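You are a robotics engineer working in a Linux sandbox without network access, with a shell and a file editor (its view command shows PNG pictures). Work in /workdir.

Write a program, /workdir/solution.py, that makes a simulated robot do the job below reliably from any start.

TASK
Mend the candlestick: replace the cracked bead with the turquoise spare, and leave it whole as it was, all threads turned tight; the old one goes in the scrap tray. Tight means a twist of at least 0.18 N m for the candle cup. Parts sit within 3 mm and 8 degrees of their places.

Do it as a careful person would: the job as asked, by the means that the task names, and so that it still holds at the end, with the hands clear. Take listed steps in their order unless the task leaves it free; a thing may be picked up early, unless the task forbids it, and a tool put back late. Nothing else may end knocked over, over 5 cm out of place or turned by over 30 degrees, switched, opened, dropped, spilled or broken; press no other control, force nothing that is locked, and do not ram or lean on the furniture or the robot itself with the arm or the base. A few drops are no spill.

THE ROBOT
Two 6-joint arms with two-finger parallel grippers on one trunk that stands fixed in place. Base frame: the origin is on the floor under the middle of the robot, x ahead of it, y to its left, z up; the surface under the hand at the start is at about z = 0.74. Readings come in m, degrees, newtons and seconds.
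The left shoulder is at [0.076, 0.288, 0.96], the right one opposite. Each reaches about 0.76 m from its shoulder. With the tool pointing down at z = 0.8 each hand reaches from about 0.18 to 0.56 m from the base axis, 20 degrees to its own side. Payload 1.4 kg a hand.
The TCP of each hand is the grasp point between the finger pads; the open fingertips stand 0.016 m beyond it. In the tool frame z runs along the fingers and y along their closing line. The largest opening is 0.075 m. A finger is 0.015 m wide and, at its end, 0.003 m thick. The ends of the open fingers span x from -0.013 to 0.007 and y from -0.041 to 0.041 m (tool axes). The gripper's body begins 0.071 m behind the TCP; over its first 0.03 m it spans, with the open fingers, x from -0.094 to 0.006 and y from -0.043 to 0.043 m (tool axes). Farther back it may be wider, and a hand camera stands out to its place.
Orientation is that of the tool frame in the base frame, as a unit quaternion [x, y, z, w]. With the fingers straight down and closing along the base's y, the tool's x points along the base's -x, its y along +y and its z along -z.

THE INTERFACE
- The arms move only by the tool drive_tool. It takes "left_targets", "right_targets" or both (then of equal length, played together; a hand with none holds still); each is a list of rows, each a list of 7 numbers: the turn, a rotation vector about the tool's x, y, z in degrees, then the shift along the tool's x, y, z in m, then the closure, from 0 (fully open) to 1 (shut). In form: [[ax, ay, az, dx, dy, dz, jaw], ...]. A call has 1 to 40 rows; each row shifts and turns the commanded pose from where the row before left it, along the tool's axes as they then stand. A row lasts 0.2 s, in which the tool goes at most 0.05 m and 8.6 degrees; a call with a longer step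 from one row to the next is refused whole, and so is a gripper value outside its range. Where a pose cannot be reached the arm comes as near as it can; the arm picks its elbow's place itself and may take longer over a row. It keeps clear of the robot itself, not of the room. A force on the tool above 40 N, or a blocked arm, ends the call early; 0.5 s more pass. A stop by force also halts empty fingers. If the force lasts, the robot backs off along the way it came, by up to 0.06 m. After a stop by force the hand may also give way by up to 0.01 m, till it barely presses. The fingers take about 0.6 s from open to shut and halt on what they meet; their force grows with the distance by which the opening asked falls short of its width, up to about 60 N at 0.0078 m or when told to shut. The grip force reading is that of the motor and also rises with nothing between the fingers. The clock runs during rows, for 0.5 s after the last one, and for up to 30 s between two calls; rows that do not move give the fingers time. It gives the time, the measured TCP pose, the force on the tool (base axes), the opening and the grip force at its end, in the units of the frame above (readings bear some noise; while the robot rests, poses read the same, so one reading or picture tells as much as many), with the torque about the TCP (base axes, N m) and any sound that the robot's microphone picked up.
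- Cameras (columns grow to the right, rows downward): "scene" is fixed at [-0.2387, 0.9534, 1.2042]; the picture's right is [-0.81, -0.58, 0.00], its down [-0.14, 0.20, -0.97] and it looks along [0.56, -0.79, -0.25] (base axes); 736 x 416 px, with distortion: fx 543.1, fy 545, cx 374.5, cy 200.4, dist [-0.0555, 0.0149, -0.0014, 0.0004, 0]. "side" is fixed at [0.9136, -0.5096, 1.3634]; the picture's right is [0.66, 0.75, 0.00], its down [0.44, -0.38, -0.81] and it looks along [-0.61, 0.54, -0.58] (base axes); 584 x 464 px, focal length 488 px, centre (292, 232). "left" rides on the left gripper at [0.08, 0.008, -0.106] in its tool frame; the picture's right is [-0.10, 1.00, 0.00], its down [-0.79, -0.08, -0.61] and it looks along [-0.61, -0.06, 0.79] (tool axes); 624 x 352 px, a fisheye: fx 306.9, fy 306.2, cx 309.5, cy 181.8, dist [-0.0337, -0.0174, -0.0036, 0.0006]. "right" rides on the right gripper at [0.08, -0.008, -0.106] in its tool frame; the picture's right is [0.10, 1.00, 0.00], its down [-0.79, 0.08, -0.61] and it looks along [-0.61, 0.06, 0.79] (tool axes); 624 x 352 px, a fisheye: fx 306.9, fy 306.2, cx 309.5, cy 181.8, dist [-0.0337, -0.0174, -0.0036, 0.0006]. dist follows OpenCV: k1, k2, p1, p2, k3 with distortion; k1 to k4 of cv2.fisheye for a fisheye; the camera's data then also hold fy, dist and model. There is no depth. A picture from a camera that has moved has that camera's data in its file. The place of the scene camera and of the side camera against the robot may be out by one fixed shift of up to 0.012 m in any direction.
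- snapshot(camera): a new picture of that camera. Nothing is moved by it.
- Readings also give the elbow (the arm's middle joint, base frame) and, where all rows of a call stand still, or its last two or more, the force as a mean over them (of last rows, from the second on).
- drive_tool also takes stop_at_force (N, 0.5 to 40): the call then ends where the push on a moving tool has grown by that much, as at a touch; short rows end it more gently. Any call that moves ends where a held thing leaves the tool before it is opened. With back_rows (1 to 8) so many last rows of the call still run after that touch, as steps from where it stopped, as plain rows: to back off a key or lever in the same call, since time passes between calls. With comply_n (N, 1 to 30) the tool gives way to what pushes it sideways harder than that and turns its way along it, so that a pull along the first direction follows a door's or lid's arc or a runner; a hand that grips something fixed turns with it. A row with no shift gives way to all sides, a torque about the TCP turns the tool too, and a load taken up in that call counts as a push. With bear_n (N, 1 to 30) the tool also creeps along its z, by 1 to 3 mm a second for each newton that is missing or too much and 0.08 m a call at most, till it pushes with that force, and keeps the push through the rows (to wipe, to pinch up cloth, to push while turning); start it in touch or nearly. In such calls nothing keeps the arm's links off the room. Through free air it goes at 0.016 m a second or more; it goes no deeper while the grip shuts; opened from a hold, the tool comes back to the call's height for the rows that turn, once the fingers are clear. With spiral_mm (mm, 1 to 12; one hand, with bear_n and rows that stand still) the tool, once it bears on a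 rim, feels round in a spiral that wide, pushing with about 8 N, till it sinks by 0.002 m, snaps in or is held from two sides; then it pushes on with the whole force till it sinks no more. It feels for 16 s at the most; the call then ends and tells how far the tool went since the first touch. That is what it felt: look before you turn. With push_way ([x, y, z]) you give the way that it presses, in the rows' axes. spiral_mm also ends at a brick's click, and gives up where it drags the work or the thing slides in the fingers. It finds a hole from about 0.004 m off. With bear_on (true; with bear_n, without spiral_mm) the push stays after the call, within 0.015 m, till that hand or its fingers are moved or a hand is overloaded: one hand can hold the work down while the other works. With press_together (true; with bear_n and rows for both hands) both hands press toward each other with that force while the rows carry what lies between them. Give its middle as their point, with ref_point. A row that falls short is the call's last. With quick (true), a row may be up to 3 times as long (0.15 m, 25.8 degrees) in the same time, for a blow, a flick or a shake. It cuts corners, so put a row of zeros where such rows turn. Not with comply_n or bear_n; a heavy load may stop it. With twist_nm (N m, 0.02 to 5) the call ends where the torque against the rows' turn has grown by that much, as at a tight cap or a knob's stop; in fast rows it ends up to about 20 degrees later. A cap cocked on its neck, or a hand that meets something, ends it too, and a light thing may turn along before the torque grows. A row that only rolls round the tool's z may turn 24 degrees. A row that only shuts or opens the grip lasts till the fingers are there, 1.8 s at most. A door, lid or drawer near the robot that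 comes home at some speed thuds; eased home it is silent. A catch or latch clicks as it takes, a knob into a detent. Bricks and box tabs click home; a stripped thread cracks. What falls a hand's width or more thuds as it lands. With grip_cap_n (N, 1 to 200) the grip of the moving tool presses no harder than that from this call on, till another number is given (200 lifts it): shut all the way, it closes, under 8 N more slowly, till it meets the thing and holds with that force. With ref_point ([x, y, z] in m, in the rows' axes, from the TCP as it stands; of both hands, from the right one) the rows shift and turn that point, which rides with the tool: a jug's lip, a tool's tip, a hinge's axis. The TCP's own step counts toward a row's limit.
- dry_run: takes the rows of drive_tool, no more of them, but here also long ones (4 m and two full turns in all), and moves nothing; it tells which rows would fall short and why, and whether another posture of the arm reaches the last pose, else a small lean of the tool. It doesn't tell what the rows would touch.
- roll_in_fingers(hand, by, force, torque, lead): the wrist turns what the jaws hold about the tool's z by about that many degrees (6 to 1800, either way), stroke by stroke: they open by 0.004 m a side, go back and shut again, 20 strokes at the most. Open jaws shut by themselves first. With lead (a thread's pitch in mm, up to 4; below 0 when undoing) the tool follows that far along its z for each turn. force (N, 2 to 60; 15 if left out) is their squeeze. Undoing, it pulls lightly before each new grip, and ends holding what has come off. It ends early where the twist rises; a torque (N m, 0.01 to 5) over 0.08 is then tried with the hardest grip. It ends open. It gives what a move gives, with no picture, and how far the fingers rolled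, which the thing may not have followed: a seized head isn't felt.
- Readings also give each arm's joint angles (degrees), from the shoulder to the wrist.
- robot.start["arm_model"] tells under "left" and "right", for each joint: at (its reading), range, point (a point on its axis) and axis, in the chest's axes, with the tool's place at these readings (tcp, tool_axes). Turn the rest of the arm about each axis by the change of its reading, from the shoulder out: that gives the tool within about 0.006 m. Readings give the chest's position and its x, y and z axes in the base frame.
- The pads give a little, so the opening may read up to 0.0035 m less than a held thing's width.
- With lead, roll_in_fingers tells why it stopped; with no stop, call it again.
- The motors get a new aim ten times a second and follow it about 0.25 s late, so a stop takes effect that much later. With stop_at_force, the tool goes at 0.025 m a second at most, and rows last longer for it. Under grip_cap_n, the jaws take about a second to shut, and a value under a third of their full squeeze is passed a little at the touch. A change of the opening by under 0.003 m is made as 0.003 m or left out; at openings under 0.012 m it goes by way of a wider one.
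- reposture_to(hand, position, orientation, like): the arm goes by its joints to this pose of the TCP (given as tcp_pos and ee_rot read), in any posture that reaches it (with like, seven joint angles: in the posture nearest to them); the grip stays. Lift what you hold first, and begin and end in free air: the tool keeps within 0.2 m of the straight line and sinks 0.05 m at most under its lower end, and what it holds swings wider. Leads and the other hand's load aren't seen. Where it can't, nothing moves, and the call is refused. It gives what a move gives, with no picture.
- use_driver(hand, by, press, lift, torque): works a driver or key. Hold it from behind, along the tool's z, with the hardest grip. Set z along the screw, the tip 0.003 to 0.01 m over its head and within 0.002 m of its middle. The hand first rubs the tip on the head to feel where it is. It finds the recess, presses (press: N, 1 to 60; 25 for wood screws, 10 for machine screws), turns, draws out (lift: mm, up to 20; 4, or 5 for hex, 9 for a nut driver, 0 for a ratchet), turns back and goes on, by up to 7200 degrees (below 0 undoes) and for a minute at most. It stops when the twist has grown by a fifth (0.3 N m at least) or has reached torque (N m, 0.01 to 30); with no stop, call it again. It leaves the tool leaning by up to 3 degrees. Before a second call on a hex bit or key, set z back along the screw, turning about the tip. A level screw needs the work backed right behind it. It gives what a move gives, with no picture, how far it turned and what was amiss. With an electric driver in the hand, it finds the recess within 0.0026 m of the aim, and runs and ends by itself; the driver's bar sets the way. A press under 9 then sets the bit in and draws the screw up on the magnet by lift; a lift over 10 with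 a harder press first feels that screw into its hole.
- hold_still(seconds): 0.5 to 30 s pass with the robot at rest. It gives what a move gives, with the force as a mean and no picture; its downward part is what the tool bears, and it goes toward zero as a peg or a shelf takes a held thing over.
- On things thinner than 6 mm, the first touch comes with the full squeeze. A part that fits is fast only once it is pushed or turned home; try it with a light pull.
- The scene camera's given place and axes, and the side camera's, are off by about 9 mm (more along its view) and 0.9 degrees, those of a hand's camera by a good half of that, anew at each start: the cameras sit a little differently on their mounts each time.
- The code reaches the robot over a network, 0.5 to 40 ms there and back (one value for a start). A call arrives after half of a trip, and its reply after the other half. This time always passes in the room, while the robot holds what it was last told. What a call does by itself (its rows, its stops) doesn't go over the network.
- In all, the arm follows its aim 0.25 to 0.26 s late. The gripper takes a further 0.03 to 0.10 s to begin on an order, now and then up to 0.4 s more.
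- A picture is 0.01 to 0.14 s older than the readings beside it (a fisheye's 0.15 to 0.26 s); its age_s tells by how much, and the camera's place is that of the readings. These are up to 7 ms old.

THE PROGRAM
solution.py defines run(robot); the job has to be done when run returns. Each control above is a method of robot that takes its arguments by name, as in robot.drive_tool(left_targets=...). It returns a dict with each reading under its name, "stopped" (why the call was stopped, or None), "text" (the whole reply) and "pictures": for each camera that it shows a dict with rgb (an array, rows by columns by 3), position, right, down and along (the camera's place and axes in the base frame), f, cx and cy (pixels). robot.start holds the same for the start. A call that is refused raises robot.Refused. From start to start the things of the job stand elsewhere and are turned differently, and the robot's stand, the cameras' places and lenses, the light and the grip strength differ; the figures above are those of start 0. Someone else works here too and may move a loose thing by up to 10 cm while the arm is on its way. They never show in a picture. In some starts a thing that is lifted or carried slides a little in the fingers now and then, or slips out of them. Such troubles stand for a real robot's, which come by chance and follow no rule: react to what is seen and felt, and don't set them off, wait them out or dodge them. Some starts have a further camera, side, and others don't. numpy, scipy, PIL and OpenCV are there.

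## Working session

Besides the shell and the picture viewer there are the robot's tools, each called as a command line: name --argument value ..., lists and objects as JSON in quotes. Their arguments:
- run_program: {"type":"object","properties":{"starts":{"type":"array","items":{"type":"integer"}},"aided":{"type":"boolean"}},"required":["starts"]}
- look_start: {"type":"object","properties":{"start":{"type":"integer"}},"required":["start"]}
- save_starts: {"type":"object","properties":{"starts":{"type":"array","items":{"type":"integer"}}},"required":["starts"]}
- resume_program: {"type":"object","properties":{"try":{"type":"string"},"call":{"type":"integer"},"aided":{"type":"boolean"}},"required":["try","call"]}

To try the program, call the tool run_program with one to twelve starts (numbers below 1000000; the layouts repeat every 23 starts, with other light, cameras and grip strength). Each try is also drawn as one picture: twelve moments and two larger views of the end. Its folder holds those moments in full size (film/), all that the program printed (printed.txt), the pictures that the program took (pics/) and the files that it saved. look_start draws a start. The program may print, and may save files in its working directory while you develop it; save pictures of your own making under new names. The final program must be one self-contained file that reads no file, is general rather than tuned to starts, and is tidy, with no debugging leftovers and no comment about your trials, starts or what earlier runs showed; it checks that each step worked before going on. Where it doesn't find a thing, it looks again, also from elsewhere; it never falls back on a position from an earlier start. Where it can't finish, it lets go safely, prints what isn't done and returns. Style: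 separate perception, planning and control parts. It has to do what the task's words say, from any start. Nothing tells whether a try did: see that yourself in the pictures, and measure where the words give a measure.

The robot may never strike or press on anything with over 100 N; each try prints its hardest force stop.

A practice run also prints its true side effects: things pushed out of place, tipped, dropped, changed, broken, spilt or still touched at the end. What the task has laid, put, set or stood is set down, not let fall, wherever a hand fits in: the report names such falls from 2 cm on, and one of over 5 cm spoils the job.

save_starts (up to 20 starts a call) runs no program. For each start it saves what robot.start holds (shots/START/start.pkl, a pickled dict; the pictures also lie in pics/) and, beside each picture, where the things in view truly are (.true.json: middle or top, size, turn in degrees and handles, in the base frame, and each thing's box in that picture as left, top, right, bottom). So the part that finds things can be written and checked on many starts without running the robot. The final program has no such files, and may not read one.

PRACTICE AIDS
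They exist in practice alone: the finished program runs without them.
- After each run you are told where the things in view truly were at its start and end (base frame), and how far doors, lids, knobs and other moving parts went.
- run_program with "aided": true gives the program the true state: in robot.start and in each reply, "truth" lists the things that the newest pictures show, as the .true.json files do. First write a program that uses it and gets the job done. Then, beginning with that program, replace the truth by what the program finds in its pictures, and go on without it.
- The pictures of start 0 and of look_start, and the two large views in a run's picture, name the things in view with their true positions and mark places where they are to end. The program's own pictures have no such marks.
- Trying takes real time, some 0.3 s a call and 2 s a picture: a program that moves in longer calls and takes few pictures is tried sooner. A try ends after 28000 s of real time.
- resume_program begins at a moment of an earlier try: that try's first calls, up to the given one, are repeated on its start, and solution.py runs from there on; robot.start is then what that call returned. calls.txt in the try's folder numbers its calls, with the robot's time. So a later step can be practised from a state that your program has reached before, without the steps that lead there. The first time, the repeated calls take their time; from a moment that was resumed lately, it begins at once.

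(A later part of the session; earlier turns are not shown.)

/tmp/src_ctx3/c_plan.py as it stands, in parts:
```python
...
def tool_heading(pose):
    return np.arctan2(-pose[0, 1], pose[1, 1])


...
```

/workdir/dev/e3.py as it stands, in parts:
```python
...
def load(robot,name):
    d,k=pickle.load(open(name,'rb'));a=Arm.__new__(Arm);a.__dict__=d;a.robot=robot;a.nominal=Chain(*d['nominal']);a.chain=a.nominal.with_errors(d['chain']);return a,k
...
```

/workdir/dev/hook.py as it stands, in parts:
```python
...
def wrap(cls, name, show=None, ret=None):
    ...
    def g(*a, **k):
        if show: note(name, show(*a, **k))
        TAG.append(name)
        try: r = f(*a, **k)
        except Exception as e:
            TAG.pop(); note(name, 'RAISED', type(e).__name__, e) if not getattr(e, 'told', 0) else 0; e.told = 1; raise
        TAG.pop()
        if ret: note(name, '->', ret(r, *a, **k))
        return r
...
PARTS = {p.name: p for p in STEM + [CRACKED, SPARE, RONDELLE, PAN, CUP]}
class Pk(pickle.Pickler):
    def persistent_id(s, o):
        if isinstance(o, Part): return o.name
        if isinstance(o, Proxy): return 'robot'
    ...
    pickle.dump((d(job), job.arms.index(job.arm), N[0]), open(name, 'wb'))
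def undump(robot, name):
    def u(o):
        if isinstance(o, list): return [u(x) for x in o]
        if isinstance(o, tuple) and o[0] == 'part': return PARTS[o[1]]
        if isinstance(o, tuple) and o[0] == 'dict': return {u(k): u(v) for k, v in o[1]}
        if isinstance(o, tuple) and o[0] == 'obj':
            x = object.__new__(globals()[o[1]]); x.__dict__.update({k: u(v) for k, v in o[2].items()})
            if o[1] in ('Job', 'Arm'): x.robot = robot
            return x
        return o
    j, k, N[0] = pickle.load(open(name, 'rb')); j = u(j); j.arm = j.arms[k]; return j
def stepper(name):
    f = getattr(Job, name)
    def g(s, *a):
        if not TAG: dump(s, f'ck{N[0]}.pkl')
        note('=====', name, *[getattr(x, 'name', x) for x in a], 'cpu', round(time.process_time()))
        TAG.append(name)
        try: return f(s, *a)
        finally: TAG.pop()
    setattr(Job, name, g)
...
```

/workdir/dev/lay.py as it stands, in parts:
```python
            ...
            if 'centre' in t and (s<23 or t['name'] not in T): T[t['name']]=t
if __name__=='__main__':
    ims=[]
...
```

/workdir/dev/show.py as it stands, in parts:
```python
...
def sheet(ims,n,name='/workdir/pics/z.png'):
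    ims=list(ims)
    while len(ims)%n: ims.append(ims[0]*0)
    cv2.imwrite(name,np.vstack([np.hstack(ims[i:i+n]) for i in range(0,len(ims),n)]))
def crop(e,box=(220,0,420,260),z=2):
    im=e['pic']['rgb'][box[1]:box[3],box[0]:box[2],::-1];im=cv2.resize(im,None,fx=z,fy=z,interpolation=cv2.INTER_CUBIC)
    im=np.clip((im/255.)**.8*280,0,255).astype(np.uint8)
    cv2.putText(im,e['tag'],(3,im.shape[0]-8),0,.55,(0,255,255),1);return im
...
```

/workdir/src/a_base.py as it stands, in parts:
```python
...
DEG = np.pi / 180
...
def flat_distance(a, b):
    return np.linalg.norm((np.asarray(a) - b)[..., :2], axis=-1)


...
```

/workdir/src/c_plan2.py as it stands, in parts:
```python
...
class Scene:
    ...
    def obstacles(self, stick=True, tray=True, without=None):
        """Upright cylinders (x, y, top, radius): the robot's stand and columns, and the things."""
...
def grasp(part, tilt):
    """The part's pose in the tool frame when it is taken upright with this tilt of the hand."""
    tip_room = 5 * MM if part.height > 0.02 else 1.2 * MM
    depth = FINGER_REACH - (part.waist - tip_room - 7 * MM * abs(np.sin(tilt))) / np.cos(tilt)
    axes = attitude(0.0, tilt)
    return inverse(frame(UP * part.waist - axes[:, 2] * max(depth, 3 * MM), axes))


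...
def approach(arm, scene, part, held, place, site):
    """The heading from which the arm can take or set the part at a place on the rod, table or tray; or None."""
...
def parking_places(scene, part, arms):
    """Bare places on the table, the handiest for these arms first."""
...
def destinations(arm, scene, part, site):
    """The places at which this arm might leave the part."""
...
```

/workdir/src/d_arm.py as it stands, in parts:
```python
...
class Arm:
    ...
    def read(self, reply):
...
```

```bash
cd /workdir && cat dev/show.py; sed -n '/^def bare_radius/,/^def /p;/^def clutter/,/^def /p;/^CELLS/p;/^def table_/,/^def /p' src/b_see.py; grep -n "^def \|^class " src/b_see.py
```

```text
import pickle,cv2,numpy as np,sys
def sheet(ims,n,name='/workdir/pics/z.png'):
    ims=list(ims)
    while len(ims)%n: ims.append(ims[0]*0)
    cv2.imwrite(name,np.vstack([np.hstack(ims[i:i+n]) for i in range(0,len(ims),n)]))
def crop(e,box=(220,0,420,260),z=2):
    im=e['pic']['rgb'][box[1]:box[3],box[0]:box[2],::-1];im=cv2.resize(im,None,fx=z,fy=z,interpolation=cv2.INTER_CUBIC)
    im=np.clip((im/255.)**.8*280,0,255).astype(np.uint8)
    cv2.putText(im,e['tag'],(3,im.shape[0]-8),0,.55,(0,255,255),1);return im
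def src():
    import glob
    g={}
    exec(''.join(open(f).read() for f in ['/workdir/src/'+n+'.py' for n in 'a_base b_see c_plan c_plan2 d_arm e_job'.split()]),g);return g
def pic(S,e):
    p=S['Picture'](e['pic']);p.pose=e['pose'];S['hide_hand'](p,e['mount'],e['opening']);return p
def over(S,e,p,items,half=60,z=5,centre=None):
    pcs=sum([S['visible_contours'](p,parts,S['inverse'](pose)@p.pose) for parts,pose in items],[])
    c=np.vstack([q[1] for q in pcs]);c=((c.min(0)+c.max(0))/2).astype(int) if centre is None else np.array(centre)
    x0,y0=max(0,c[0]-half),max(0,c[1]-half);x0=min(x0,p.width-2*half);y0=min(y0,p.height-2*half)
    im=crop(e,(x0,y0,x0+2*half,y0+2*half),z)
    for q in pcs:
        for u in q[1]: cv2.circle(im,tuple(np.round((u-[x0,y0]+.5)*z-.5).astype(int).tolist()),1,(0,0,255),-1)
    return im
import json,glob
class Run:
    def __init__(s,S,name):
        s.S=S;s.d=glob.glob(f'/workdir/runs/{name}*')[0];s.L=pickle.load(open(s.d+'/log.pkl','rb'));s.P={p.name:p for p in S['BROKEN']+[S['SPARE']]}
        for e in s.L: e['tag0']=e['tag'];e['tag']=f"{e['n']} {e['tag'].split('/')[-1]}"
    def get(s,n):
        e=[e for e in s.L if e['n']==n][0]
        if 'pic' not in e:
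            f=sorted([x for x in glob.glob(f"{s.d}/pics/*.png") if x[-9:] in('_left.png','right.png') and '/000_' not in x],key=lambda x:int(x.split('/')[-1].split('_')[0]))[[id(x) for x in s.L].index(id(e))]
            e['pic']=json.load(open(f[:-3]+'json'));e['pic']['rgb']=cv2.imread(f)[...,::-1].copy()
        return e,pic(s.S,e)
CELLS = np.stack(np.meshgrid(np.arange(0.1, 0.8, CELL), np.arange(-0.7, 0.7, CELL), 0, indexing="ij"), -1)[:, :, 0]
def clutter(picture, table_z):
    """For each cell: 1 where something other than smooth grey table shows, 0 where not, NaN if unseen."""
    image = cv2.GaussianBlur(picture.colours, (0, 0), 1.3)
    level = image.mean(2)
    slope = np.hypot(*np.gradient(level)) / (level + 0.3)
    odd = (slope > 0.02) | (np.ptp(image, axis=2) > 0.2 * level + 0.03) | (level < 0.3) | (level > 1.5)
    return from_above(picture, cv2.dilate(odd.astype(np.uint8), np.ones((3, 3))), table_z)


def bare_radius(picture, table_z):
def bare_radius(picture, table_z):
    """For each cell, the radius of the round patch of bare table that the picture shows about it."""
    bare = np.pad(clutter(picture, table_z) < 0.5, 1).astype(np.uint8)
    return cv2.distanceTransform(bare, cv2.DIST_L2, 5)[1:-1, 1:-1] * CELL


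def find_tray(picture, table_z):
9:class Picture:
78:def sample(image, pixels):
84:def paint(mask, polygon, margin):
90:def find_edges(picture, pixels, normals, colour, reach):
130:def robust_step(jacobian, offsets, quality, reach, prior, pull):
141:def silhouette(picture, points, camera):
157:def visible_contours(picture, parts, camera):
177:def pose_offset(pose, other, pivot):
183:def fit_parts(picture, parts, guess, reach=10, lean=1 * DEG, rise=3 * MM, shift=0.03):
207:def finger_outline(opening):
219:def fit_mount(shots, guess):
245:def hide_hand(picture, mount, opening):
257:def hide_parts(picture, parts, pose, margin=3):
264:def blobs(mask, least):
272:def likely_places(picture, part, floor_z):
289:def find_candlestick(picture, parts, table_z, doubt):
301:def find_hole(picture, part, centre):
318:def fit_loose(picture, part, guess, rise=3 * MM, shift=0.03):
331:def on_upright(picture, point, anchor):
337:def fit_held(picture, part, guess, tool):
355:def find_loose(picture, part, table_z, doubt):
366:def agreed_places(sightings, tolerance):
382:def from_above(picture, image, z):
388:def clutter(picture, table_z):
397:def bare_radius(picture, table_z):
403:def find_tray(picture, table_z):
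```

```bash
cd /workdir && python3 - <<'E'
import pickle,numpy as np
np.set_printoptions(precision=1,suppress=True,linewidth=200)
for s in (139,157,143):
    L=pickle.load(open(f'runs/030_start{s}/log.pkl','rb'))
    o=[]
    for a,l in zip(L,L[1:]):
        if l['tag'].endswith('unscrew'): o.append((l['n']-a['n'],(l['tool'][:3,3]-a['tool'][:3,3])*1e3,round(l['tool'][2,3]*1e3,1)))
    print(s,*o,sep='\n  ')
E
grep -vE "see_gap|miss" runs/030_start153/notes.txt | sed -n 11,70p | cut -c1-150
```

```text
139
  (9, array([-2.8, -0.2, -3.5]), np.float64(918.8))
  (9, array([-1. , -4.6, -4.9]), np.float64(919.0))
  (9, array([-2.6, -3. ,  1.4]), np.float64(924.1))
  (8, array([ 4.9, -5.3,  1.6]), np.float64(922.6))
157
  (10, array([-3.3, -1.1,  1. ]), np.float64(914.6))
  (9, array([-1.2, -3.6, -3.6]), np.float64(915.4))
  (7, array([ 0.3, -4. , -2.5]), np.float64(923.7))
  (9, array([  1.5, -14.1,   7. ]), np.float64(923.8))
143
  (9, array([-3. ,  1.3,  0.3]), np.float64(916.4))
  (8, array([  0.8,   1.1, -15.1]), np.float64(915.8))
  (9, array([-1.5,  1.3,  0.6]), np.float64(917.8))
  (10, array([-0.4, -0.4,  2.3]), np.float64(921.6))
[38] map_table -> ('tray', ([605. ,  90. , 747.8]), {'turquoise spare': ([ 568.2, -408.3,  749.6])})
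[38] ===== transfer candle cup table cpu 6
[38]   plan_transfer -> ('right', 'tilt', 14, 'yaw', 5, 'table', ([ 400. , -145. ,  747.8]))
[38]   plan_transfer -> ('right', 'tilt', 14, 'yaw', 5, 'table', ([ 400. , -145. ,  747.8]))
[38]   take_off 
[44]     unscrew 
[44]       stroke_ends -> [-75.  75.]
[177]       fit_held -> ((0.68), ([ 0.4, -0.4,  0.3]), 0)
[177]   set_down (([ 400. , -145. ,  747.8]), 0, 'table')
[179]       fit_held -> ((0.87), ([-0.7,  0. ,  0.7]), 0)
[179]   set_down RAISED Moved something lies where the part was to go
[179] ===== transfer candle cup table cpu 11
[179]   set_down (([ 400. , -385. ,  747.8]), 0, 'table')
[181]       fit_held -> ((0.87), ([ 0.3, -0. , -0.4]), 0)
[184]     let_go (([-111.2, -117.1,   -2.5]), ([ 1.7, -0.2,  3.5]))
[188]   set_down -> [-1.7  0.6 -2.7]
[188] ===== transfer drip pan table cpu 12
[188]   plan_transfer -> ('right', 'tilt', 14, 'yaw', 4, 'table', ([ 400. , -190. ,  747.8]))
[188]   plan_transfer -> ('right', 'tilt', 14, 'yaw', 4, 'table', ([ 400. , -190. ,  747.8]))
[188]   take_off 
[200]     take -> ((54.4), ([ 0.3, -1. ,  1.1]))
[202]       fit_held -> ((0.71), ([ 0.3,  0.3, -0.1]), 0)
[202]   set_down (([ 400. , -190. ,  747.8]), 0, 'table')
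[204]       fit_held -> ((0.74), ([ 0.1, -0.1, -0.1]), 0)
[204]   set_down RAISED Moved something lies where the part was to go
[204] ===== transfer drip pan table cpu 12
[204]   set_down (([ 400. , -310. ,  747.8]), 30, 'table')
[206]       fit_held -> ((0.66), ([-0.,  0., -0.]), 0)
[206]   set_down RAISED Moved something lies where the part was to go
[206] ===== transfer drip pan table cpu 12
[206]   set_down (([ 400. , -235. ,  747.8]), 0, 'table')
[208]       fit_held -> ((0.85), ([-0.1,  0. ,  0.1]), 0)
[208]   set_down RAISED Moved something lies where the part was to go
[208] ===== transfer drip pan table cpu 12
[208]   set_down (([ 430. , -115. ,  747.8]), 0, 'table')
[210]       fit_held -> ((0.88), ([ 0.2, -0. , -0.2]), 0)
[210]   set_down RAISED Moved something lies where the part was to go
[210] ===== transfer drip pan table cpu 13
[210]   set_down (([ 415. , -460. ,  747.8]), 0, 'table')
[212]       fit_held -> ((0.86), ([-0.1,  0. ,  0.1]), 0)
[215]     let_go (([ -96.5, -191.8,   -2.7]), ([-1.7,  0.3,  3.6]))
[219]   set_down -> [ 0.2  0.1 -3.1]
[219] ===== transfer rondelle table cpu 13
[219]   plan_transfer -> ('right', 'tilt', 14, 'yaw', 4, 'table', ([ 445. , -160. ,  747.8]))
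[219]   plan_transfer -> ('right', 'tilt', 14, 'yaw', 4, 'table', ([ 445. , -160. ,  747.8]))
[219]   take_off 
[228]     take -> ((27.4), ([-0.3, -0.4, -0.1]))
[230]       fit_held -> ((0.76), ([ 0.3,  0.2, -0.8]), 0)
[230]   set_down (([ 445. , -160. ,  747.8]), 0, 'table')
[232]       fit_held -> ((0.26), ([ 0. , -0. , -0.6]), 0)
[232]     see_held RAISED Trouble the rondelle doesn't show in the fingers
[232] ===== recover rondelle cpu 13
[234]   ===== transfer rondelle table cpu 13
[234]     set_down (([ 445. , -160. ,  747.8]), 0, 'table')
[236]         fit_held -> ((0.23), ([ 0.2, -0. , -0.8]), 0)
[236]       see_held RAISED Trouble the rondelle doesn't show in the fingers
[236] ===== recover rondelle cpu 14
[238]   ===== transfer rondelle table cpu 14
[238]     set_down (([ 445. , -160. ,  747.8]), 0, 'table')
[240]         fit_held -> ((0.25), ([ 0.2, -0. , -0.8]), 0)
```

```bash
cd /workdir && cat > dev/v1.py <<'E'
from dev.show import *
S=src();globals().update({k:v for k,v in S.items() if k[0]!='_'})
R=Run(S,sys.argv[1]);ims=[]
for n in map(int,sys.argv[2:]):
    e,p=R.get(n);ims.append(crop(e,(0,0,624,352),1))
sheet(ims,2)
E
python3 -m dev.v1 030_start153 34 36 179 204 232 236
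```

```text
(no output)
```

View /workdir/pics/z.png

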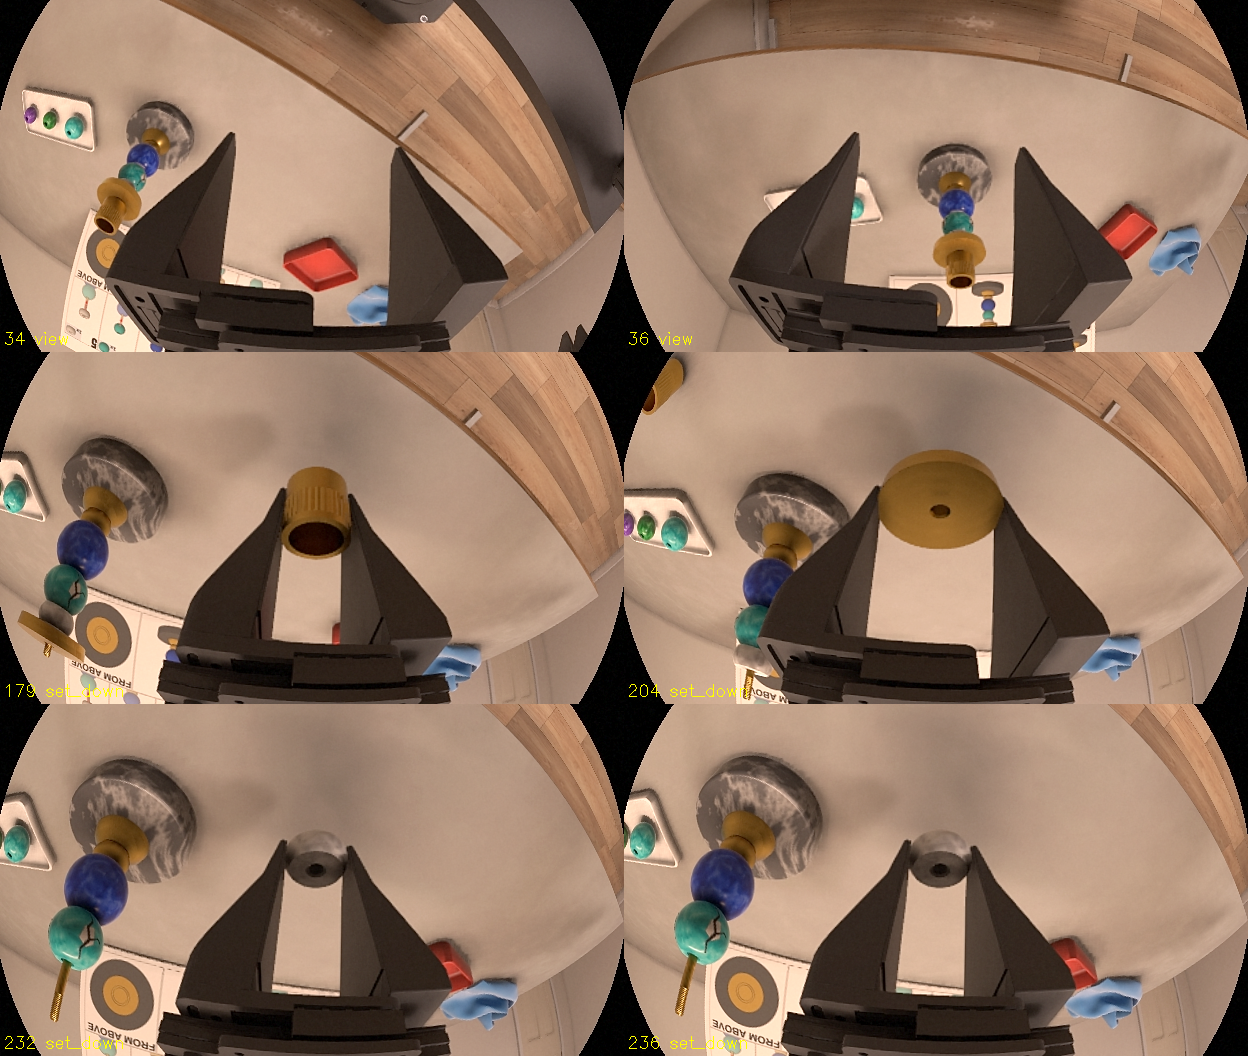

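```bash
cd /workdir && sed -n 9,205p src/b_see.py
```

```text
class Picture:
    """A camera picture, white-balanced on the grey surroundings, with its lens."""

    def __init__(self, data):
        self.height, self.width = data["rgb"].shape[:2]
        self.focal = np.array([data["f"], data.get("fy", data["f"])])
        self.centre = np.array([data["cx"], data["cy"]])
        self.dist = np.array(data.get("dist", np.zeros(5)), float)
        self.fisheye = data.get("model") == "fisheye"
        axes = Rotation.from_matrix(np.c_[data["right"], data["down"], data["along"]])
        self.pose = frame(data["position"], axes.as_matrix())   # refined later for hand cameras
        self.hidden = np.zeros((self.height, self.width), np.uint8)
        rgb = data["rgb"].astype(np.float32)
        coarse = cv2.GaussianBlur(rgb, (0, 0), 2)[::4, ::4].reshape(-1, 3)
        level = coarse.mean(1)
        grey = coarse[(level > 0.3 * np.percentile(level, 90)) & (np.ptp(coarse, axis=1) < 0.35 * level)]
        rgb /= np.median(grey if len(grey) else coarse, axis=0) + 1e-3
        self.colours = cv2.GaussianBlur(rgb, (0, 0), 0.6)
        self.linear = cv2.GaussianBlur(rgb ** 2.2, (0, 0), 0.6)
        self.maps = {}

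    def project(self, points, pose=None):
        """Pixels of points; pose is the camera's in the points' frame."""
        p = apply(inverse(self.pose if pose is None else pose), points)
        if self.fisheye:
            radius = np.hypot(p[..., 0], p[..., 1]) + 1e-12
            angle = np.arctan2(radius, p[..., 2])
            bent = angle * np.polyval([*self.dist[::-1], 1], np.minimum(angle, 1.3) ** 2)
            return self.centre + self.focal * p[..., :2] * (bent / radius)[..., None]
        depth = np.maximum(p[..., 2], 1e-3)
        x, y = p[..., 0] / depth, p[..., 1] / depth
        r2 = np.minimum(x * x + y * y, 2.0)
        k1, k2, p1, p2, k3 = self.dist
        gain = np.polyval([k3, k2, k1, 1], r2)
        return self.centre + self.focal * np.stack([x * gain + 2 * p1 * x * y + p2 * (r2 + 2 * x * x),
                                                    y * gain + 2 * p2 * x * y + p1 * (r2 + 2 * y * y)], -1)

    def on_plane(self, pixels, z):
        """Where the rays through these pixels meet the level plane at height z (NaN if nowhere)."""
        matrix = np.array([[self.focal[0], 0, self.centre[0]], [0, self.focal[1], self.centre[1]], [0, 0, 1]])
        undistort = cv2.fisheye.undistortPoints if self.fisheye else cv2.undistortPoints
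        flat = undistort(np.asarray(pixels, float).reshape(-1, 1, 2), matrix, self.dist)[:, 0]
        rays = unit(np.c_[flat, np.ones(len(flat))]) @ self.pose[:3, :3].T
        fall = np.where(rays[:, 2] < -0.05, rays[:, 2], np.nan)
        return self.pose[:3, 3] + rays * ((z - self.pose[2, 3]) / fall)[:, None]

    def shows(self, pixels):
        """Which pixels lie in the picture and aren't hidden by the hand."""
        inside = np.all((pixels > 4) & (pixels < [self.width - 5, self.height - 5]), axis=-1)
        column, row = np.round(pixels[inside]).astype(int).T
        inside[inside] = self.hidden[row, column] == 0
        return inside

    def likeness(self, colour):
        """For each pixel, how much it looks like this colour (0 to 1)."""
        if colour not in self.maps:
            image = cv2.GaussianBlur(self.colours, (0, 0), 0.8)
            r, g, b = np.moveaxis(image / (image.max(2, keepdims=True) + 0.12), 2, 0)
            self.maps[colour] = {
                "brass": lambda: ramp(np.minimum(r - b, 2.5 * (g - b)), 0.12, 0.4),
                "blue": lambda: ramp(b - np.maximum(r, g), 0.08, 0.3),
                "teal": lambda: ramp(np.minimum(g - r, 2 * (b - r)), 0.1, 0.35) * ramp(g - 0.55 * b, 0, 0.15),
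                "red": lambda: ramp(r - np.maximum(g, b), 0.25, 0.45) * ramp(g - b, 0.25, 0.12),
                "pale": lambda: ramp(np.ptp([r, g, b], axis=0), 0.3, 0.12),
                "dark": lambda: ramp(image.mean(2), 1.6, 0),
            }[colour]().astype(np.float32)
        return self.maps[colour]


def sample(image, pixels):
    grid = pixels.reshape(len(pixels), -1, 2).astype(np.float32)
    values = cv2.remap(image, grid[..., 0], grid[..., 1], cv2.INTER_LINEAR, borderMode=cv2.BORDER_REPLICATE)
    return values.reshape(pixels.shape[:-1] + image.shape[2:])


def paint(mask, polygon, margin):
    corners = [np.round(np.clip(polygon, -3000, 3000) * 8).astype(np.int32)]
    cv2.fillPoly(mask, corners, 1, shift=3)
    cv2.polylines(mask, corners, True, 1, 2 * margin, shift=3)


def find_edges(picture, pixels, normals, colour, reach):
    """Along each normal, the offset (px) and quality of the edge where this colour ends."""
    steps = np.arange(-reach - 3, reach + 3.1, 0.5)
    across = np.c_[-normals[:, 1], normals[:, 0]]
    grid = (pixels[:, None, None] + steps[:, None, None] * normals[:, None, None]
            + np.array([-1, 0, 1])[:, None] * across[:, None, None])
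    steps = steps[6:-6]

    def slopes(image):
        values = sample(image, grid).mean(2)
        return values[:, 8:-4] - values[:, 4:-8]

    slope = slopes(picture.colours)
    light = slope.mean(2)
    strength = np.sqrt(light ** 2 + 4 * ((slope - light[..., None]) ** 2).mean(2))
    likeness = sample(picture.likeness(colour), grid).mean(2)
    if colour == "dark":
        strength, gate = np.maximum(light, 0), ramp(likeness[:, 2:-10] - likeness[:, 10:-2], 0, 0.12)
    elif colour == "pale":
        gate = likeness[:, 1:-11]
    else:
        gate = ramp(likeness[:, 1:-11] - likeness[:, 11:-1], 0.1, 0.6)
    peak = np.zeros(strength.shape, bool)
    peak[:, 1:-1] = (strength[:, 1:-1] >= strength[:, :-2]) & (strength[:, 1:-1] > strength[:, 2:])
    quality = gate * peak * (ramp(strength, 0.02, 0.08) if colour == "pale" else ramp(strength, 0.03, 0.15))
    rows = np.arange(len(pixels))
    best = np.argmax(quality * np.sqrt(strength) * np.exp(-(steps / reach) ** 2), axis=1)

    # Blur is symmetric in linear light, and hue isn't misled by shadows: refine there.
    slope = slopes(picture.linear)
    change = slope[rows, best]
    if colour not in ("dark", "pale"):
        change = change - 0.95 * change.mean(1, keepdims=True)
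    strength = np.einsum("nkc,nc->nk", slope, change)
    near = np.abs(np.arange(len(steps)) - best[:, None]) <= 2
    top = np.clip(np.argmax(np.where(near, strength, -np.inf), axis=1), 1, len(steps) - 2)
    a, b, c = (strength[rows, top + k] for k in (-1, 0, 1))
    return steps[top] + 0.25 * np.clip((a - c) / np.minimum(a - 2 * b + c, -1e-9), -1, 1), quality[rows, best]


def robust_step(jacobian, offsets, quality, reach, prior, pull):
    """One outlier-proof least-squares step; also gives its information and the residuals."""
    step = np.zeros(jacobian.shape[1])
    for widen in (3, 3, 1, 1, 1, 1, 1):
        residuals = offsets - jacobian @ step
        weights = 0.3 * quality / (1 + (residuals / (widen * max(0.5, reach / 5))) ** 2) ** 1.5
        information = jacobian.T @ (jacobian * weights[:, None])
        step = np.linalg.solve(information + prior, jacobian.T @ (weights * offsets) + prior @ pull)
    return step, information, offsets - jacobian @ step


def silhouette(picture, points, camera):
    """Evenly spaced outline points of a convex body: in its frame, as pixels, and their normals."""
    rays = points - camera[:3, 3]
    ahead = unit(rays.mean(0))
    right = unit(np.cross(camera[:3, 1], ahead))
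    flat = np.c_[rays @ right, rays @ np.cross(ahead, right)] / (rays @ ahead)[:, None]
    hull = cv2.convexHull((flat * 1000).astype(np.float32), returnPoints=False)[:, 0]
    hull = np.r_[hull, hull[0]]
    length = np.r_[0, np.cumsum(np.linalg.norm(np.diff(flat[hull], axis=0), axis=1))]
    spots = np.linspace(0, length[-1], int(np.clip(length[-1] * picture.focal[0] / 2.5, 16, 160)), endpoint=False)
    outline = np.stack([np.interp(spots, length, points[hull, k]) for k in range(3)], 1)
    pixels = picture.project(outline, camera)
    normals = unit(np.roll(pixels, -1, 0) - np.roll(pixels, 1, 0))[:, ::-1] * [1, -1]
    return outline, pixels, normals * np.sign(np.sum(normals * (pixels - pixels.mean(0))))


def visible_contours(picture, parts, camera):
    """The unhidden outline pieces of one part, or of several stacked as in the candlestick."""
    covered = np.zeros_like(picture.hidden)
    eye = camera[2, 3] + parts[0].seat
    pieces = []
    for part in sorted(parts, key=lambda p: max(p.seat - eye, eye - p.seat - p.height)):
        lift = UP * (part.seat - parts[0].seat)
        curves = [(*silhouette(picture, part.surface + lift, camera), part.colour)]
        if part is parts[-1] and part.hole is not None and eye > part.seat + part.height + 0.02:
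            curves.append((*silhouette(picture, part.hole + lift, camera), "dark"))
        for points, pixels, normals, colour in curves:
            seen = picture.shows(pixels)
            column, row = np.round(pixels[seen]).astype(int).T
            seen[seen] = covered[row, column] == 0
            if seen.any():
                pieces.append((points[seen], pixels[seen], normals[seen], colour))
        paint(covered, curves[0][1], 2)
    return pieces


def pose_offset(pose, other, pivot):
    """Shift of the pivot and lean of the axis that take one pose of a turned body to another."""
    relative = inverse(pose) @ other
    return np.r_[apply(relative, pivot) - pivot, -relative[1, 2], relative[0, 2]]


def fit_parts(picture, parts, guess, reach=10, lean=1 * DEG, rise=3 * MM, shift=0.03):
    """Fit the parts' outlines to the picture. Lean, rise and shift say how sure the guess is."""
    pivot = UP * (parts[-1].seat + parts[-1].height - parts[0].seat) / 2
    prior = np.diag(np.array([shift, shift, rise, lean, lean]) ** -2.0)
    pose = guess

    def nudged(step):
        return pose @ frame(step[:3]) @ turn_about(pivot, [step[3], step[4], 0])

    for span in [s for s in (24, 20, 16, 16, 12, 10, 8, 6, 4) if s <= reach] + [3, 3, 2.5, 2.5]:
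        pieces = visible_contours(picture, parts, inverse(pose) @ picture.pose)
        if not pieces:
            return Fit(guess, pivot, np.zeros((5, 5)), 0.0, 0)
        points, pixels, normals = (np.vstack([piece[k] for piece in pieces]) for k in range(3))
        offsets, quality = np.hstack([find_edges(picture, *piece[1:], span) for piece in pieces])
        jacobian = np.stack([np.sum((picture.project(apply(nudged(d), points)) - pixels) * normals, 1)
                             for d in np.eye(5) * 1e-5], 1) / 1e-5
        step, information, residuals = robust_step(jacobian, offsets, quality, span, prior,
                                                   pose_offset(pose, guess, pivot))
        pose = nudged(step)
    support = quality * (np.abs(residuals) < 1)
    return Fit(pose, pivot, information, support.mean(), support.sum())
```

```bash
cd /workdir && sed -n 245,417p src/b_see.py
```

```text
def hide_hand(picture, mount, opening):
    """Mark the fingers, the gripper's body and the lens's black corners as hidden."""
    picture.hidden[:] = 1
    cv2.circle(picture.hidden, tuple(np.round(picture.centre).astype(int)), int(picture.focal[0] * 0.98), 0, -1)
    for side in (1, -1):
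        corners = (np.vstack([FINGER, FINGER_HEEL[::-1]]) + [0, opening / 2, 0]) * [1, side, 1]
        edge = np.vstack([np.linspace(a, b, 5) for a, b in zip(corners, np.roll(corners, -1, 0))])
        paint(picture.hidden, picture.project(edge, mount), 3)
    rack = picture.project(np.linspace([8 * MM, -0.06, -0.064], [8 * MM, 0.06, -0.064], 15), mount)
    paint(picture.hidden, np.vstack([rack, rack[::-1] + [0, 200]]), 3)


def hide_parts(picture, parts, pose, margin=3):
    """Mark what these parts cover as hidden."""
    for part in parts:
        points = part.surface + UP * (part.seat - parts[0].seat)
        paint(picture.hidden, silhouette(picture, points, inverse(pose) @ picture.pose)[1], margin)


def blobs(mask, least):
    """The middle and radius (px) of each patch of the mask, largest first."""
    _, labels, stats, _ = cv2.connectedComponentsWithStats(mask.astype(np.uint8))
    order = np.argsort(-stats[1:, cv2.CC_STAT_AREA])[:40] + 1
    return [cv2.minEnclosingCircle(np.argwhere(labels == k)[:, ::-1].astype(np.float32))
            for k in order if stats[k, cv2.CC_STAT_AREA] >= least]


def likely_places(picture, part, floor_z):
    """Places on the plane floor_z where a patch has the colour and about the size of this part."""
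    if part.colour == "pale":       # it looks like the table, so go by its dark hole
        level = picture.colours.mean(2)
        mask = (level < 0.6 * cv2.medianBlur((level * 100).clip(0, 255).astype(np.uint8), 21) / 100)
        radius, height, least = 4 * MM, part.height, 4
    else:
        mask = picture.likeness(part.colour) > 0.55
        radius, height, least = part.radius, part.height / 2, 20
    places = []
    for middle, pixels in blobs(mask & (picture.hidden == 0), least):
        place = picture.on_plane(middle, floor_z + height)[0]
        if 0.55 < pixels / picture.focal[0] * np.linalg.norm(place - picture.pose[:3, 3]) / radius < 1.9:
            places.append(place - UP * height)
    return places


def find_candlestick(picture, parts, table_z, doubt):
    """The best fit of the stacked parts anywhere on the table; doubt is that of the camera's angles."""
    fits = []
    for place in likely_places(picture, GLOBE, table_z + GLOBE.seat)[:8]:
        guess = frame(place - UP * GLOBE.seat)
        fit = fit_parts(picture, parts, guess, 16, doubt, 3 * MM + 0.3 * doubt)
        standing = abs(fit.pose[2, 3] - table_z) < 0.01 + 0.6 * doubt
        if standing and angle_between(fit.pose[:3, 2], UP) < 2 * DEG + 3 * doubt and fit.score > 0.4:
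            fits.append(fit)
    return max(fits, key=lambda fit: fit.count, default=None)


def find_hole(picture, part, centre):
    """The axis through a bead's centre on which its dark hole shows best, and the hole's contrast."""
    toward = unit(picture.pose[:3, 3] - centre)
    right = unit(np.cross(picture.pose[:3, 1], toward))
    a, b = np.meshgrid(*[np.linspace(-1.15, 1.15, 59)] * 2)
    lean = np.hypot(a, b)[np.hypot(a, b) < 1.15, None]
    axes = np.cos(lean) * toward + np.sinc(lean / np.pi) * (
        np.c_[a.ravel(), b.ravel()][np.hypot(a, b).ravel() < 1.15] @ [right, np.cross(toward, right)])
    u = unit(np.cross(axes, np.cross(toward, right)))
    circle = np.cos(RING[::6, None]) * u[:, None] + np.sin(RING[::6, None]) * np.cross(axes, u)[:, None]
    level = np.log(picture.colours[..., 1] + 0.03)
    inside, around = (picture.project(centre + axes[:, None] * part.height / 2 + circle * r) for r in (2 * MM, 6 * MM))
    contrast = np.percentile(sample(level, around), 30, axis=1) - np.percentile(sample(level, inside), 70, axis=1)
    contrast[~picture.shows(inside).all(1)] = 0
    return axes[np.argmax(contrast)], contrast.max()


def fit_loose(picture, part, guess, rise=3 * MM, shift=0.03):
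    """Fit a single part that may lean anyhow."""
    fit = fit_parts(picture, [part], guess, 12, 8 * DEG, rise, shift)
    if part.colour != "teal":
        return fit
    centre = apply(fit.pose, fit.pivot)     # a bead's outline is a ball's, so only its hole tells its axis
    axis, contrast = find_hole(picture, part, centre)
    if contrast < 0.35:
        return fit._replace(pose=frame(centre, upright(guess[:3, 0])) @ frame(-fit.pivot))
    axis = axis * np.sign(axis @ guess[:3, 2])
    return fit_parts(picture, [part], frame(centre, upright(axis)) @ frame(-fit.pivot), 4, 3 * DEG, rise, rise)


def on_upright(picture, point, anchor):
    """Where the camera's ray through the point passes the upright line through the anchor."""
    ray = point - picture.pose[:3, 3]
    return point + ray * ((anchor - point)[:2] @ ray[:2]) / (ray[:2] @ ray[:2] + 1e-6)


def fit_held(picture, part, guess, tool):
    """Fit the part in the fingers of this tool pose, where it may have slid or rolled since the guess."""
    def attempt(slide):
        loose = fit_loose(picture, part, frame(tool[:3, :3] @ slide) @ guess, 5 * MM, 5 * MM)
        middle = apply(loose.pose, loose.pivot)
        rolled = angle_between(loose.pose[:3, 2], guess[:3, 2]) > 6 * DEG
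        poses = [frame(middle, pose[:3, :3]) @ frame(-loose.pivot) for pose in [guess] + [loose.pose] * int(rolled)]
        fits = [fit_parts(picture, [part], pose, 4, 0.7 * DEG, 3 * MM, 3 * MM) for pose in poses]
        return fits[-1] if fits[-1].score > fits[0].score + 0.05 else fits[0]

    fit = attempt(np.zeros(3))
    if fit.score < 0.55:
        slides = 6 * MM * np.array([[0, 0, 1], [1, 0, 0], [-1, 0, 0], [0, 0, -1], [0, 0, 2]])
        other = max(map(attempt, slides), key=lambda fit: fit.score)
        fit = other if other.score > fit.score + 0.1 else fit
    return fit


def find_loose(picture, part, table_z, doubt):
    """Fits of all that may be this part on the table or in the dish; doubt is that of the camera's angles."""
    fits = [fit_parts(picture, [part], frame(place), 10, 3 * DEG, 4 * MM + 0.3 * doubt)
            for place in likely_places(picture, part, table_z + 2 * MM)
            if 0.1 < place[0] < 0.75 and abs(place[1]) < 0.7]
    if part.colour == "pale":       # other parts have dark holes too
        face = rings([(0.6 * part.radius, part.height)])
        fits = [fit for fit in fits if sample(picture.likeness("pale"), picture.project(apply(fit.pose, face))).mean() > 0.7]
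    return [fit for fit in fits if fit.score > 0.45 and abs(fit.pose[2, 3] - table_z) < 0.012 + 0.3 * doubt]


def agreed_places(sightings, tolerance):
    """From each picture's fits: the places that two pictures or more agree on, the surest first."""
    seen = [(k, apply(fit.pose, fit.pivot) - fit.pivot, fit) for k, fits in enumerate(sightings) for fit in fits]
    found = []
    for _, place, _ in seen:
        near = [(k, other, fit) for k, other, fit in seen if flat_distance(place, other) < tolerance]
        if len({k for k, _, _ in near}) > 1 and max(fit.score for _, _, fit in near) > 0.58:
            weights = [fit.count * fit.score ** 2 for _, _, fit in near]
            found.append((sum(weights), np.average([other for _, other, _ in near], axis=0, weights=weights)))
    return [place for _, place in sorted(found, key=lambda entry: -entry[0])]


CELL = 5 * MM
CELLS = np.stack(np.meshgrid(np.arange(0.1, 0.8, CELL), np.arange(-0.7, 0.7, CELL), 0, indexing="ij"), -1)[:, :, 0]


def from_above(picture, image, z):
    """An image's values at the table's cells raised to height z; NaN where the picture doesn't show them."""
    pixels = picture.project(CELLS + UP * z)
    return np.where(picture.shows(pixels), sample(image.astype(np.float32), pixels), np.nan)


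def clutter(picture, table_z):
    """For each cell: 1 where something other than smooth grey table shows, 0 where not, NaN if unseen."""
    image = cv2.GaussianBlur(picture.colours, (0, 0), 1.3)
    level = image.mean(2)
    slope = np.hypot(*np.gradient(level)) / (level + 0.3)
    odd = (slope > 0.02) | (np.ptp(image, axis=2) > 0.2 * level + 0.03) | (level < 0.3) | (level > 1.5)
    return from_above(picture, cv2.dilate(odd.astype(np.uint8), np.ones((3, 3))), table_z)


def bare_radius(picture, table_z):
    """For each cell, the radius of the round patch of bare table that the picture shows about it."""
    bare = np.pad(clutter(picture, table_z) < 0.5, 1).astype(np.uint8)
    return cv2.distanceTransform(bare, cv2.DIST_L2, 5)[1:-1, 1:-1] * CELL


def find_tray(picture, table_z):
    """The pose of the red scrap tray's underside, and the share of its outline that bears it out."""
    low, high = (from_above(picture, picture.likeness("red"), table_z + z) for z in (2 * MM, TRAY_SIZE[2] - 2 * MM))
    evidence = np.nan_to_num(2 * np.fmin(low, high) - 1).astype(np.float32)
    offsets = np.stack(np.meshgrid(*[np.arange(-20, 21) * CELL] * 2, indexing="ij"), -1)
    best = (0.0, None, None)
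    for yaw in np.arange(0, 180, 6) * DEG:
        beyond = np.max(np.abs(offsets @ rot(UP * yaw)[:2, :2]) - TRAY_SIZE[:2] / 2, axis=-1)
        inner, outer = beyond < 0, (beyond > 0) & (beyond < 0.015)
        inside, outside = (cv2.filter2D(evidence, -1, (k / k.sum()).astype(np.float32)) for k in (inner, outer))
        score = np.where(inside > 0.3, 0.7 * inside - 0.3 * outside, 0)
        cell = np.unravel_index(np.argmax(score), score.shape)
        best = max(best, (float(score[cell]), cell, yaw), key=lambda entry: entry[0])
    score, cell, yaw = best
    return (frame(CELLS[cell] + UP * table_z, rot(UP * yaw)) if score > 0.35 else None), score
```

```bash
cd /workdir && cat > dev/v2.py <<'E'
from dev.show import *
S=src();globals().update({k:v for k,v in S.items() if k[0]!='_'})
ims=[]
for a in sys.argv[1:]:
    r,ns=a.split(':');R=Run(S,r)
    for n in map(int,ns.split(',')):
        e,p=R.get(n);im=crop(e,(0,0,624,352),1)
        image = cv2.GaussianBlur(p.colours, (0, 0), 1.3);level=image.mean(2)
        slope = np.hypot(*np.gradient(level)) / (level + 0.3)
        m=np.dstack([slope>.02,(level<.3)|(level>1.5),np.ptp(image,axis=2)>.2*level+.03]).astype(np.uint8)*255
        ims.append(cv2.resize(np.hstack([im,m]),None,fx=.6,fy=.6,interpolation=cv2.INTER_AREA))
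sheet(ims,2)
E
python3 -m dev.v2 030_start153:34,36,179,204 030_start160:34,36,38,162
```

```text
(no output)
```

View /workdir/pics/z.png

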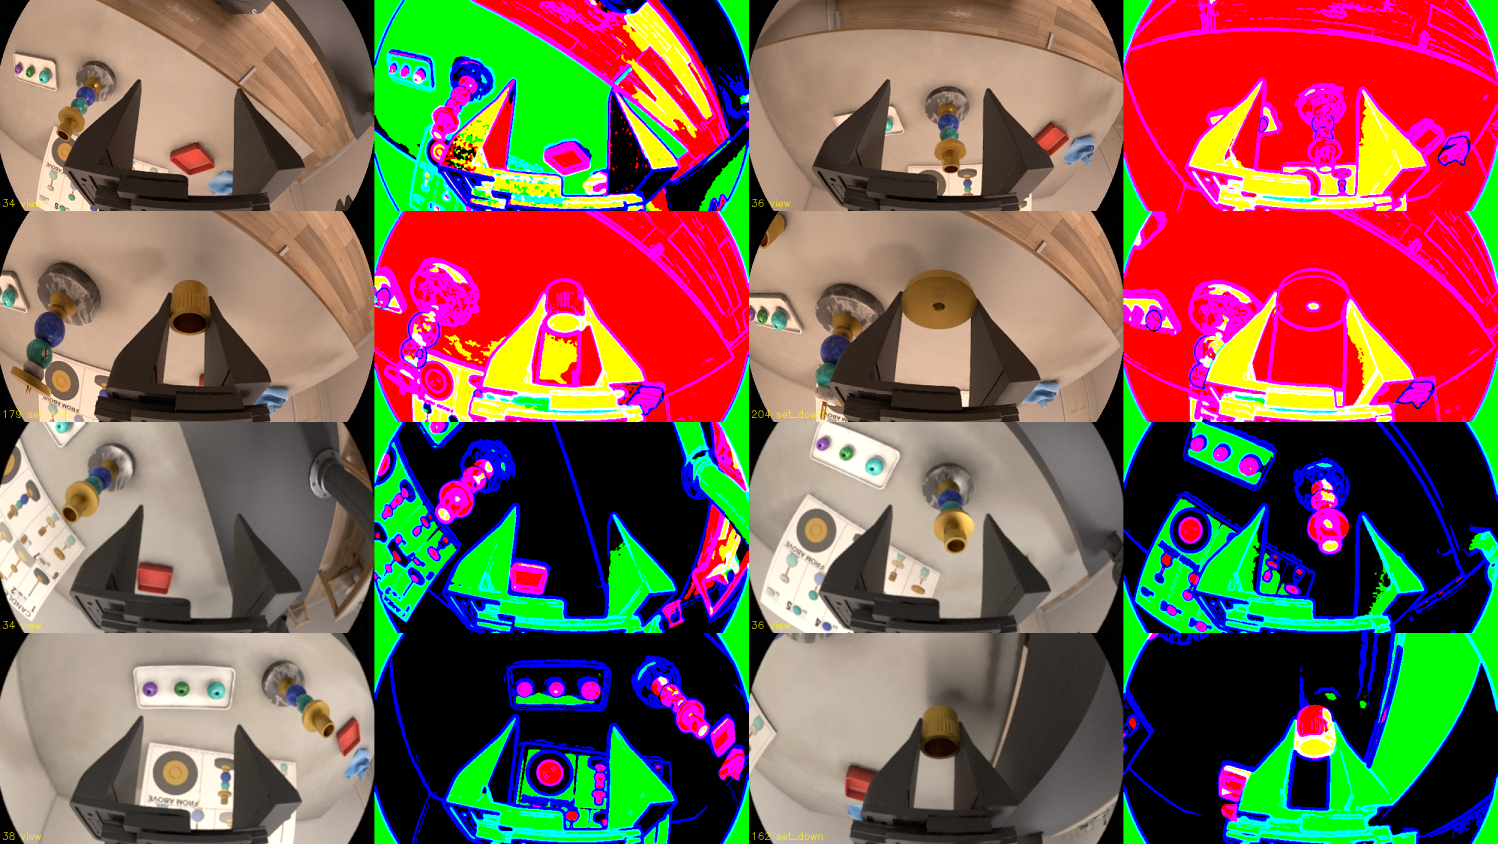

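```bash
cd /workdir && cat > dev/ck.py <<'E'
from dev.show import *
def load(path):
    g={'__name__':'__main__'}
    exec(''.join(open(f).read() for f in ['/workdir/src/'+n+'.py' for n in 'a_base b_see c_plan c_plan2 d_arm e_job'.split()]),g)
    import __main__
    h=open('/workdir/dev/hook.py').read()
    exec("import pickle\nN=[0]\n"+h[h.index('PARTS ='):h.index('class Pk')]+h[h.index('def undump'):h.index('def stepper')],g)
    return g,g['undump'](None,glob.glob(path)[0])
def draw(S,job,marks=()):
    sc=job.scene;im=cv2.cvtColor(np.clip(sc.bare/.1*255,0,255).astype(np.uint8),cv2.COLOR_GRAY2BGR);im[sc.bare>=.05,0]=0
    im=cv2.resize(im,None,fx=3,fy=3,interpolation=cv2.INTER_NEAREST)
    px=lambda p:(int((p[1]+.7)*600),int((p[0]-.1)*600))
    for o in sc.obstacles()[1:]: cv2.circle(im,px(o),int(o[3]*600),(255,0,0),1)
    for p,c in marks: cv2.circle(im,px(p),3,c,-1)
    return im[::-1,::-1].copy()
E
cat > dev/v3.py <<'E'
from dev.ck import *
ims=[]
for f,pn in (('runs/030_start160/ck168.pkl','PAN'),('runs/030_start151/ck211.pkl','CRACKED'),('runs/030_start153/ck38.pkl','CUP'),('runs/030_start144/ck38.pkl','CUP')):
    S,job=load(f);globals().update({k:v for k,v in S.items() if k[0]!='_'});sc=job.scene;a=job.arms[0];part=S[pn]
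    P=parking_places(sc,part,[a]);held=grasp(part,14*DEG)
    ims.append(draw(S,job,[(p,(0,255,0) if approach(a,sc,part,held,p,'table') is not None else (0,0,255)) for p in P[:60]]))
    print(f,len(P),sc.tray[:3,3],tool_heading(sc.tray)/DEG)
    if pn=='CRACKED':
        for arm in job.arms:
            for pl in destinations(job.arms[0],sc,part,'tray'):
                print(arm.side,pl,flat_distance(pl,arm.chain.base),[(approach(arm,sc,part,grasp(part,t*DEG),pl,'tray')) for t in (0,14,26,34)])
sheet(ims,2)
E
python3 -m dev.v3; python3 - <<'E'
import sys; sys.path.insert(0,'/workdir')
from dev.lay import L
print(L[13]['scrap tray'])
E
```

```text
runs/030_start160/ck168.pkl 5 [0.375     0.28      0.7457987] 59.99999999999999
runs/030_start151/ck211.pkl 9 [0.23       0.255      0.74796416] 150.0
left [0.23       0.255      0.75196416] 0.17585505395068962 [None, None, None, None]
left [0.21549942 0.25883839 0.75196416] 0.16085505395068964 [None, None, None, None]
left [0.24450058 0.25116161 0.75196416] 0.19085505395068963 [None, None, None, None]
right [0.23       0.255      0.75196416] 0.5804524097632819 [None, None, None, np.float64(2.0589621823746542)]
right [0.21549942 0.25883839 0.75196416] 0.5800693186742195 [None, None, None, None]
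right [0.24450058 0.25116161 0.75196416] 0.5812224922805626 [None, None, np.float64(1.2477725727432274), np.float64(1.5095719605423767)]
runs/030_start153/ck38.pkl 57 [0.605      0.09       0.74781277] 66.0
runs/030_start144/ck38.pkl 96 [0.43       0.26       0.75186537] 119.99999999999999
{'name': 'scrap tray', 'centre': [0.216, 0.258, 0.755], 'size': [0.12, 0.1, 0.03], 'yaw': -30.0, 'tilt': 0, 'foot_top_z': [0.74, 0.77], 'box': [307, -38, 434, 69]}
```

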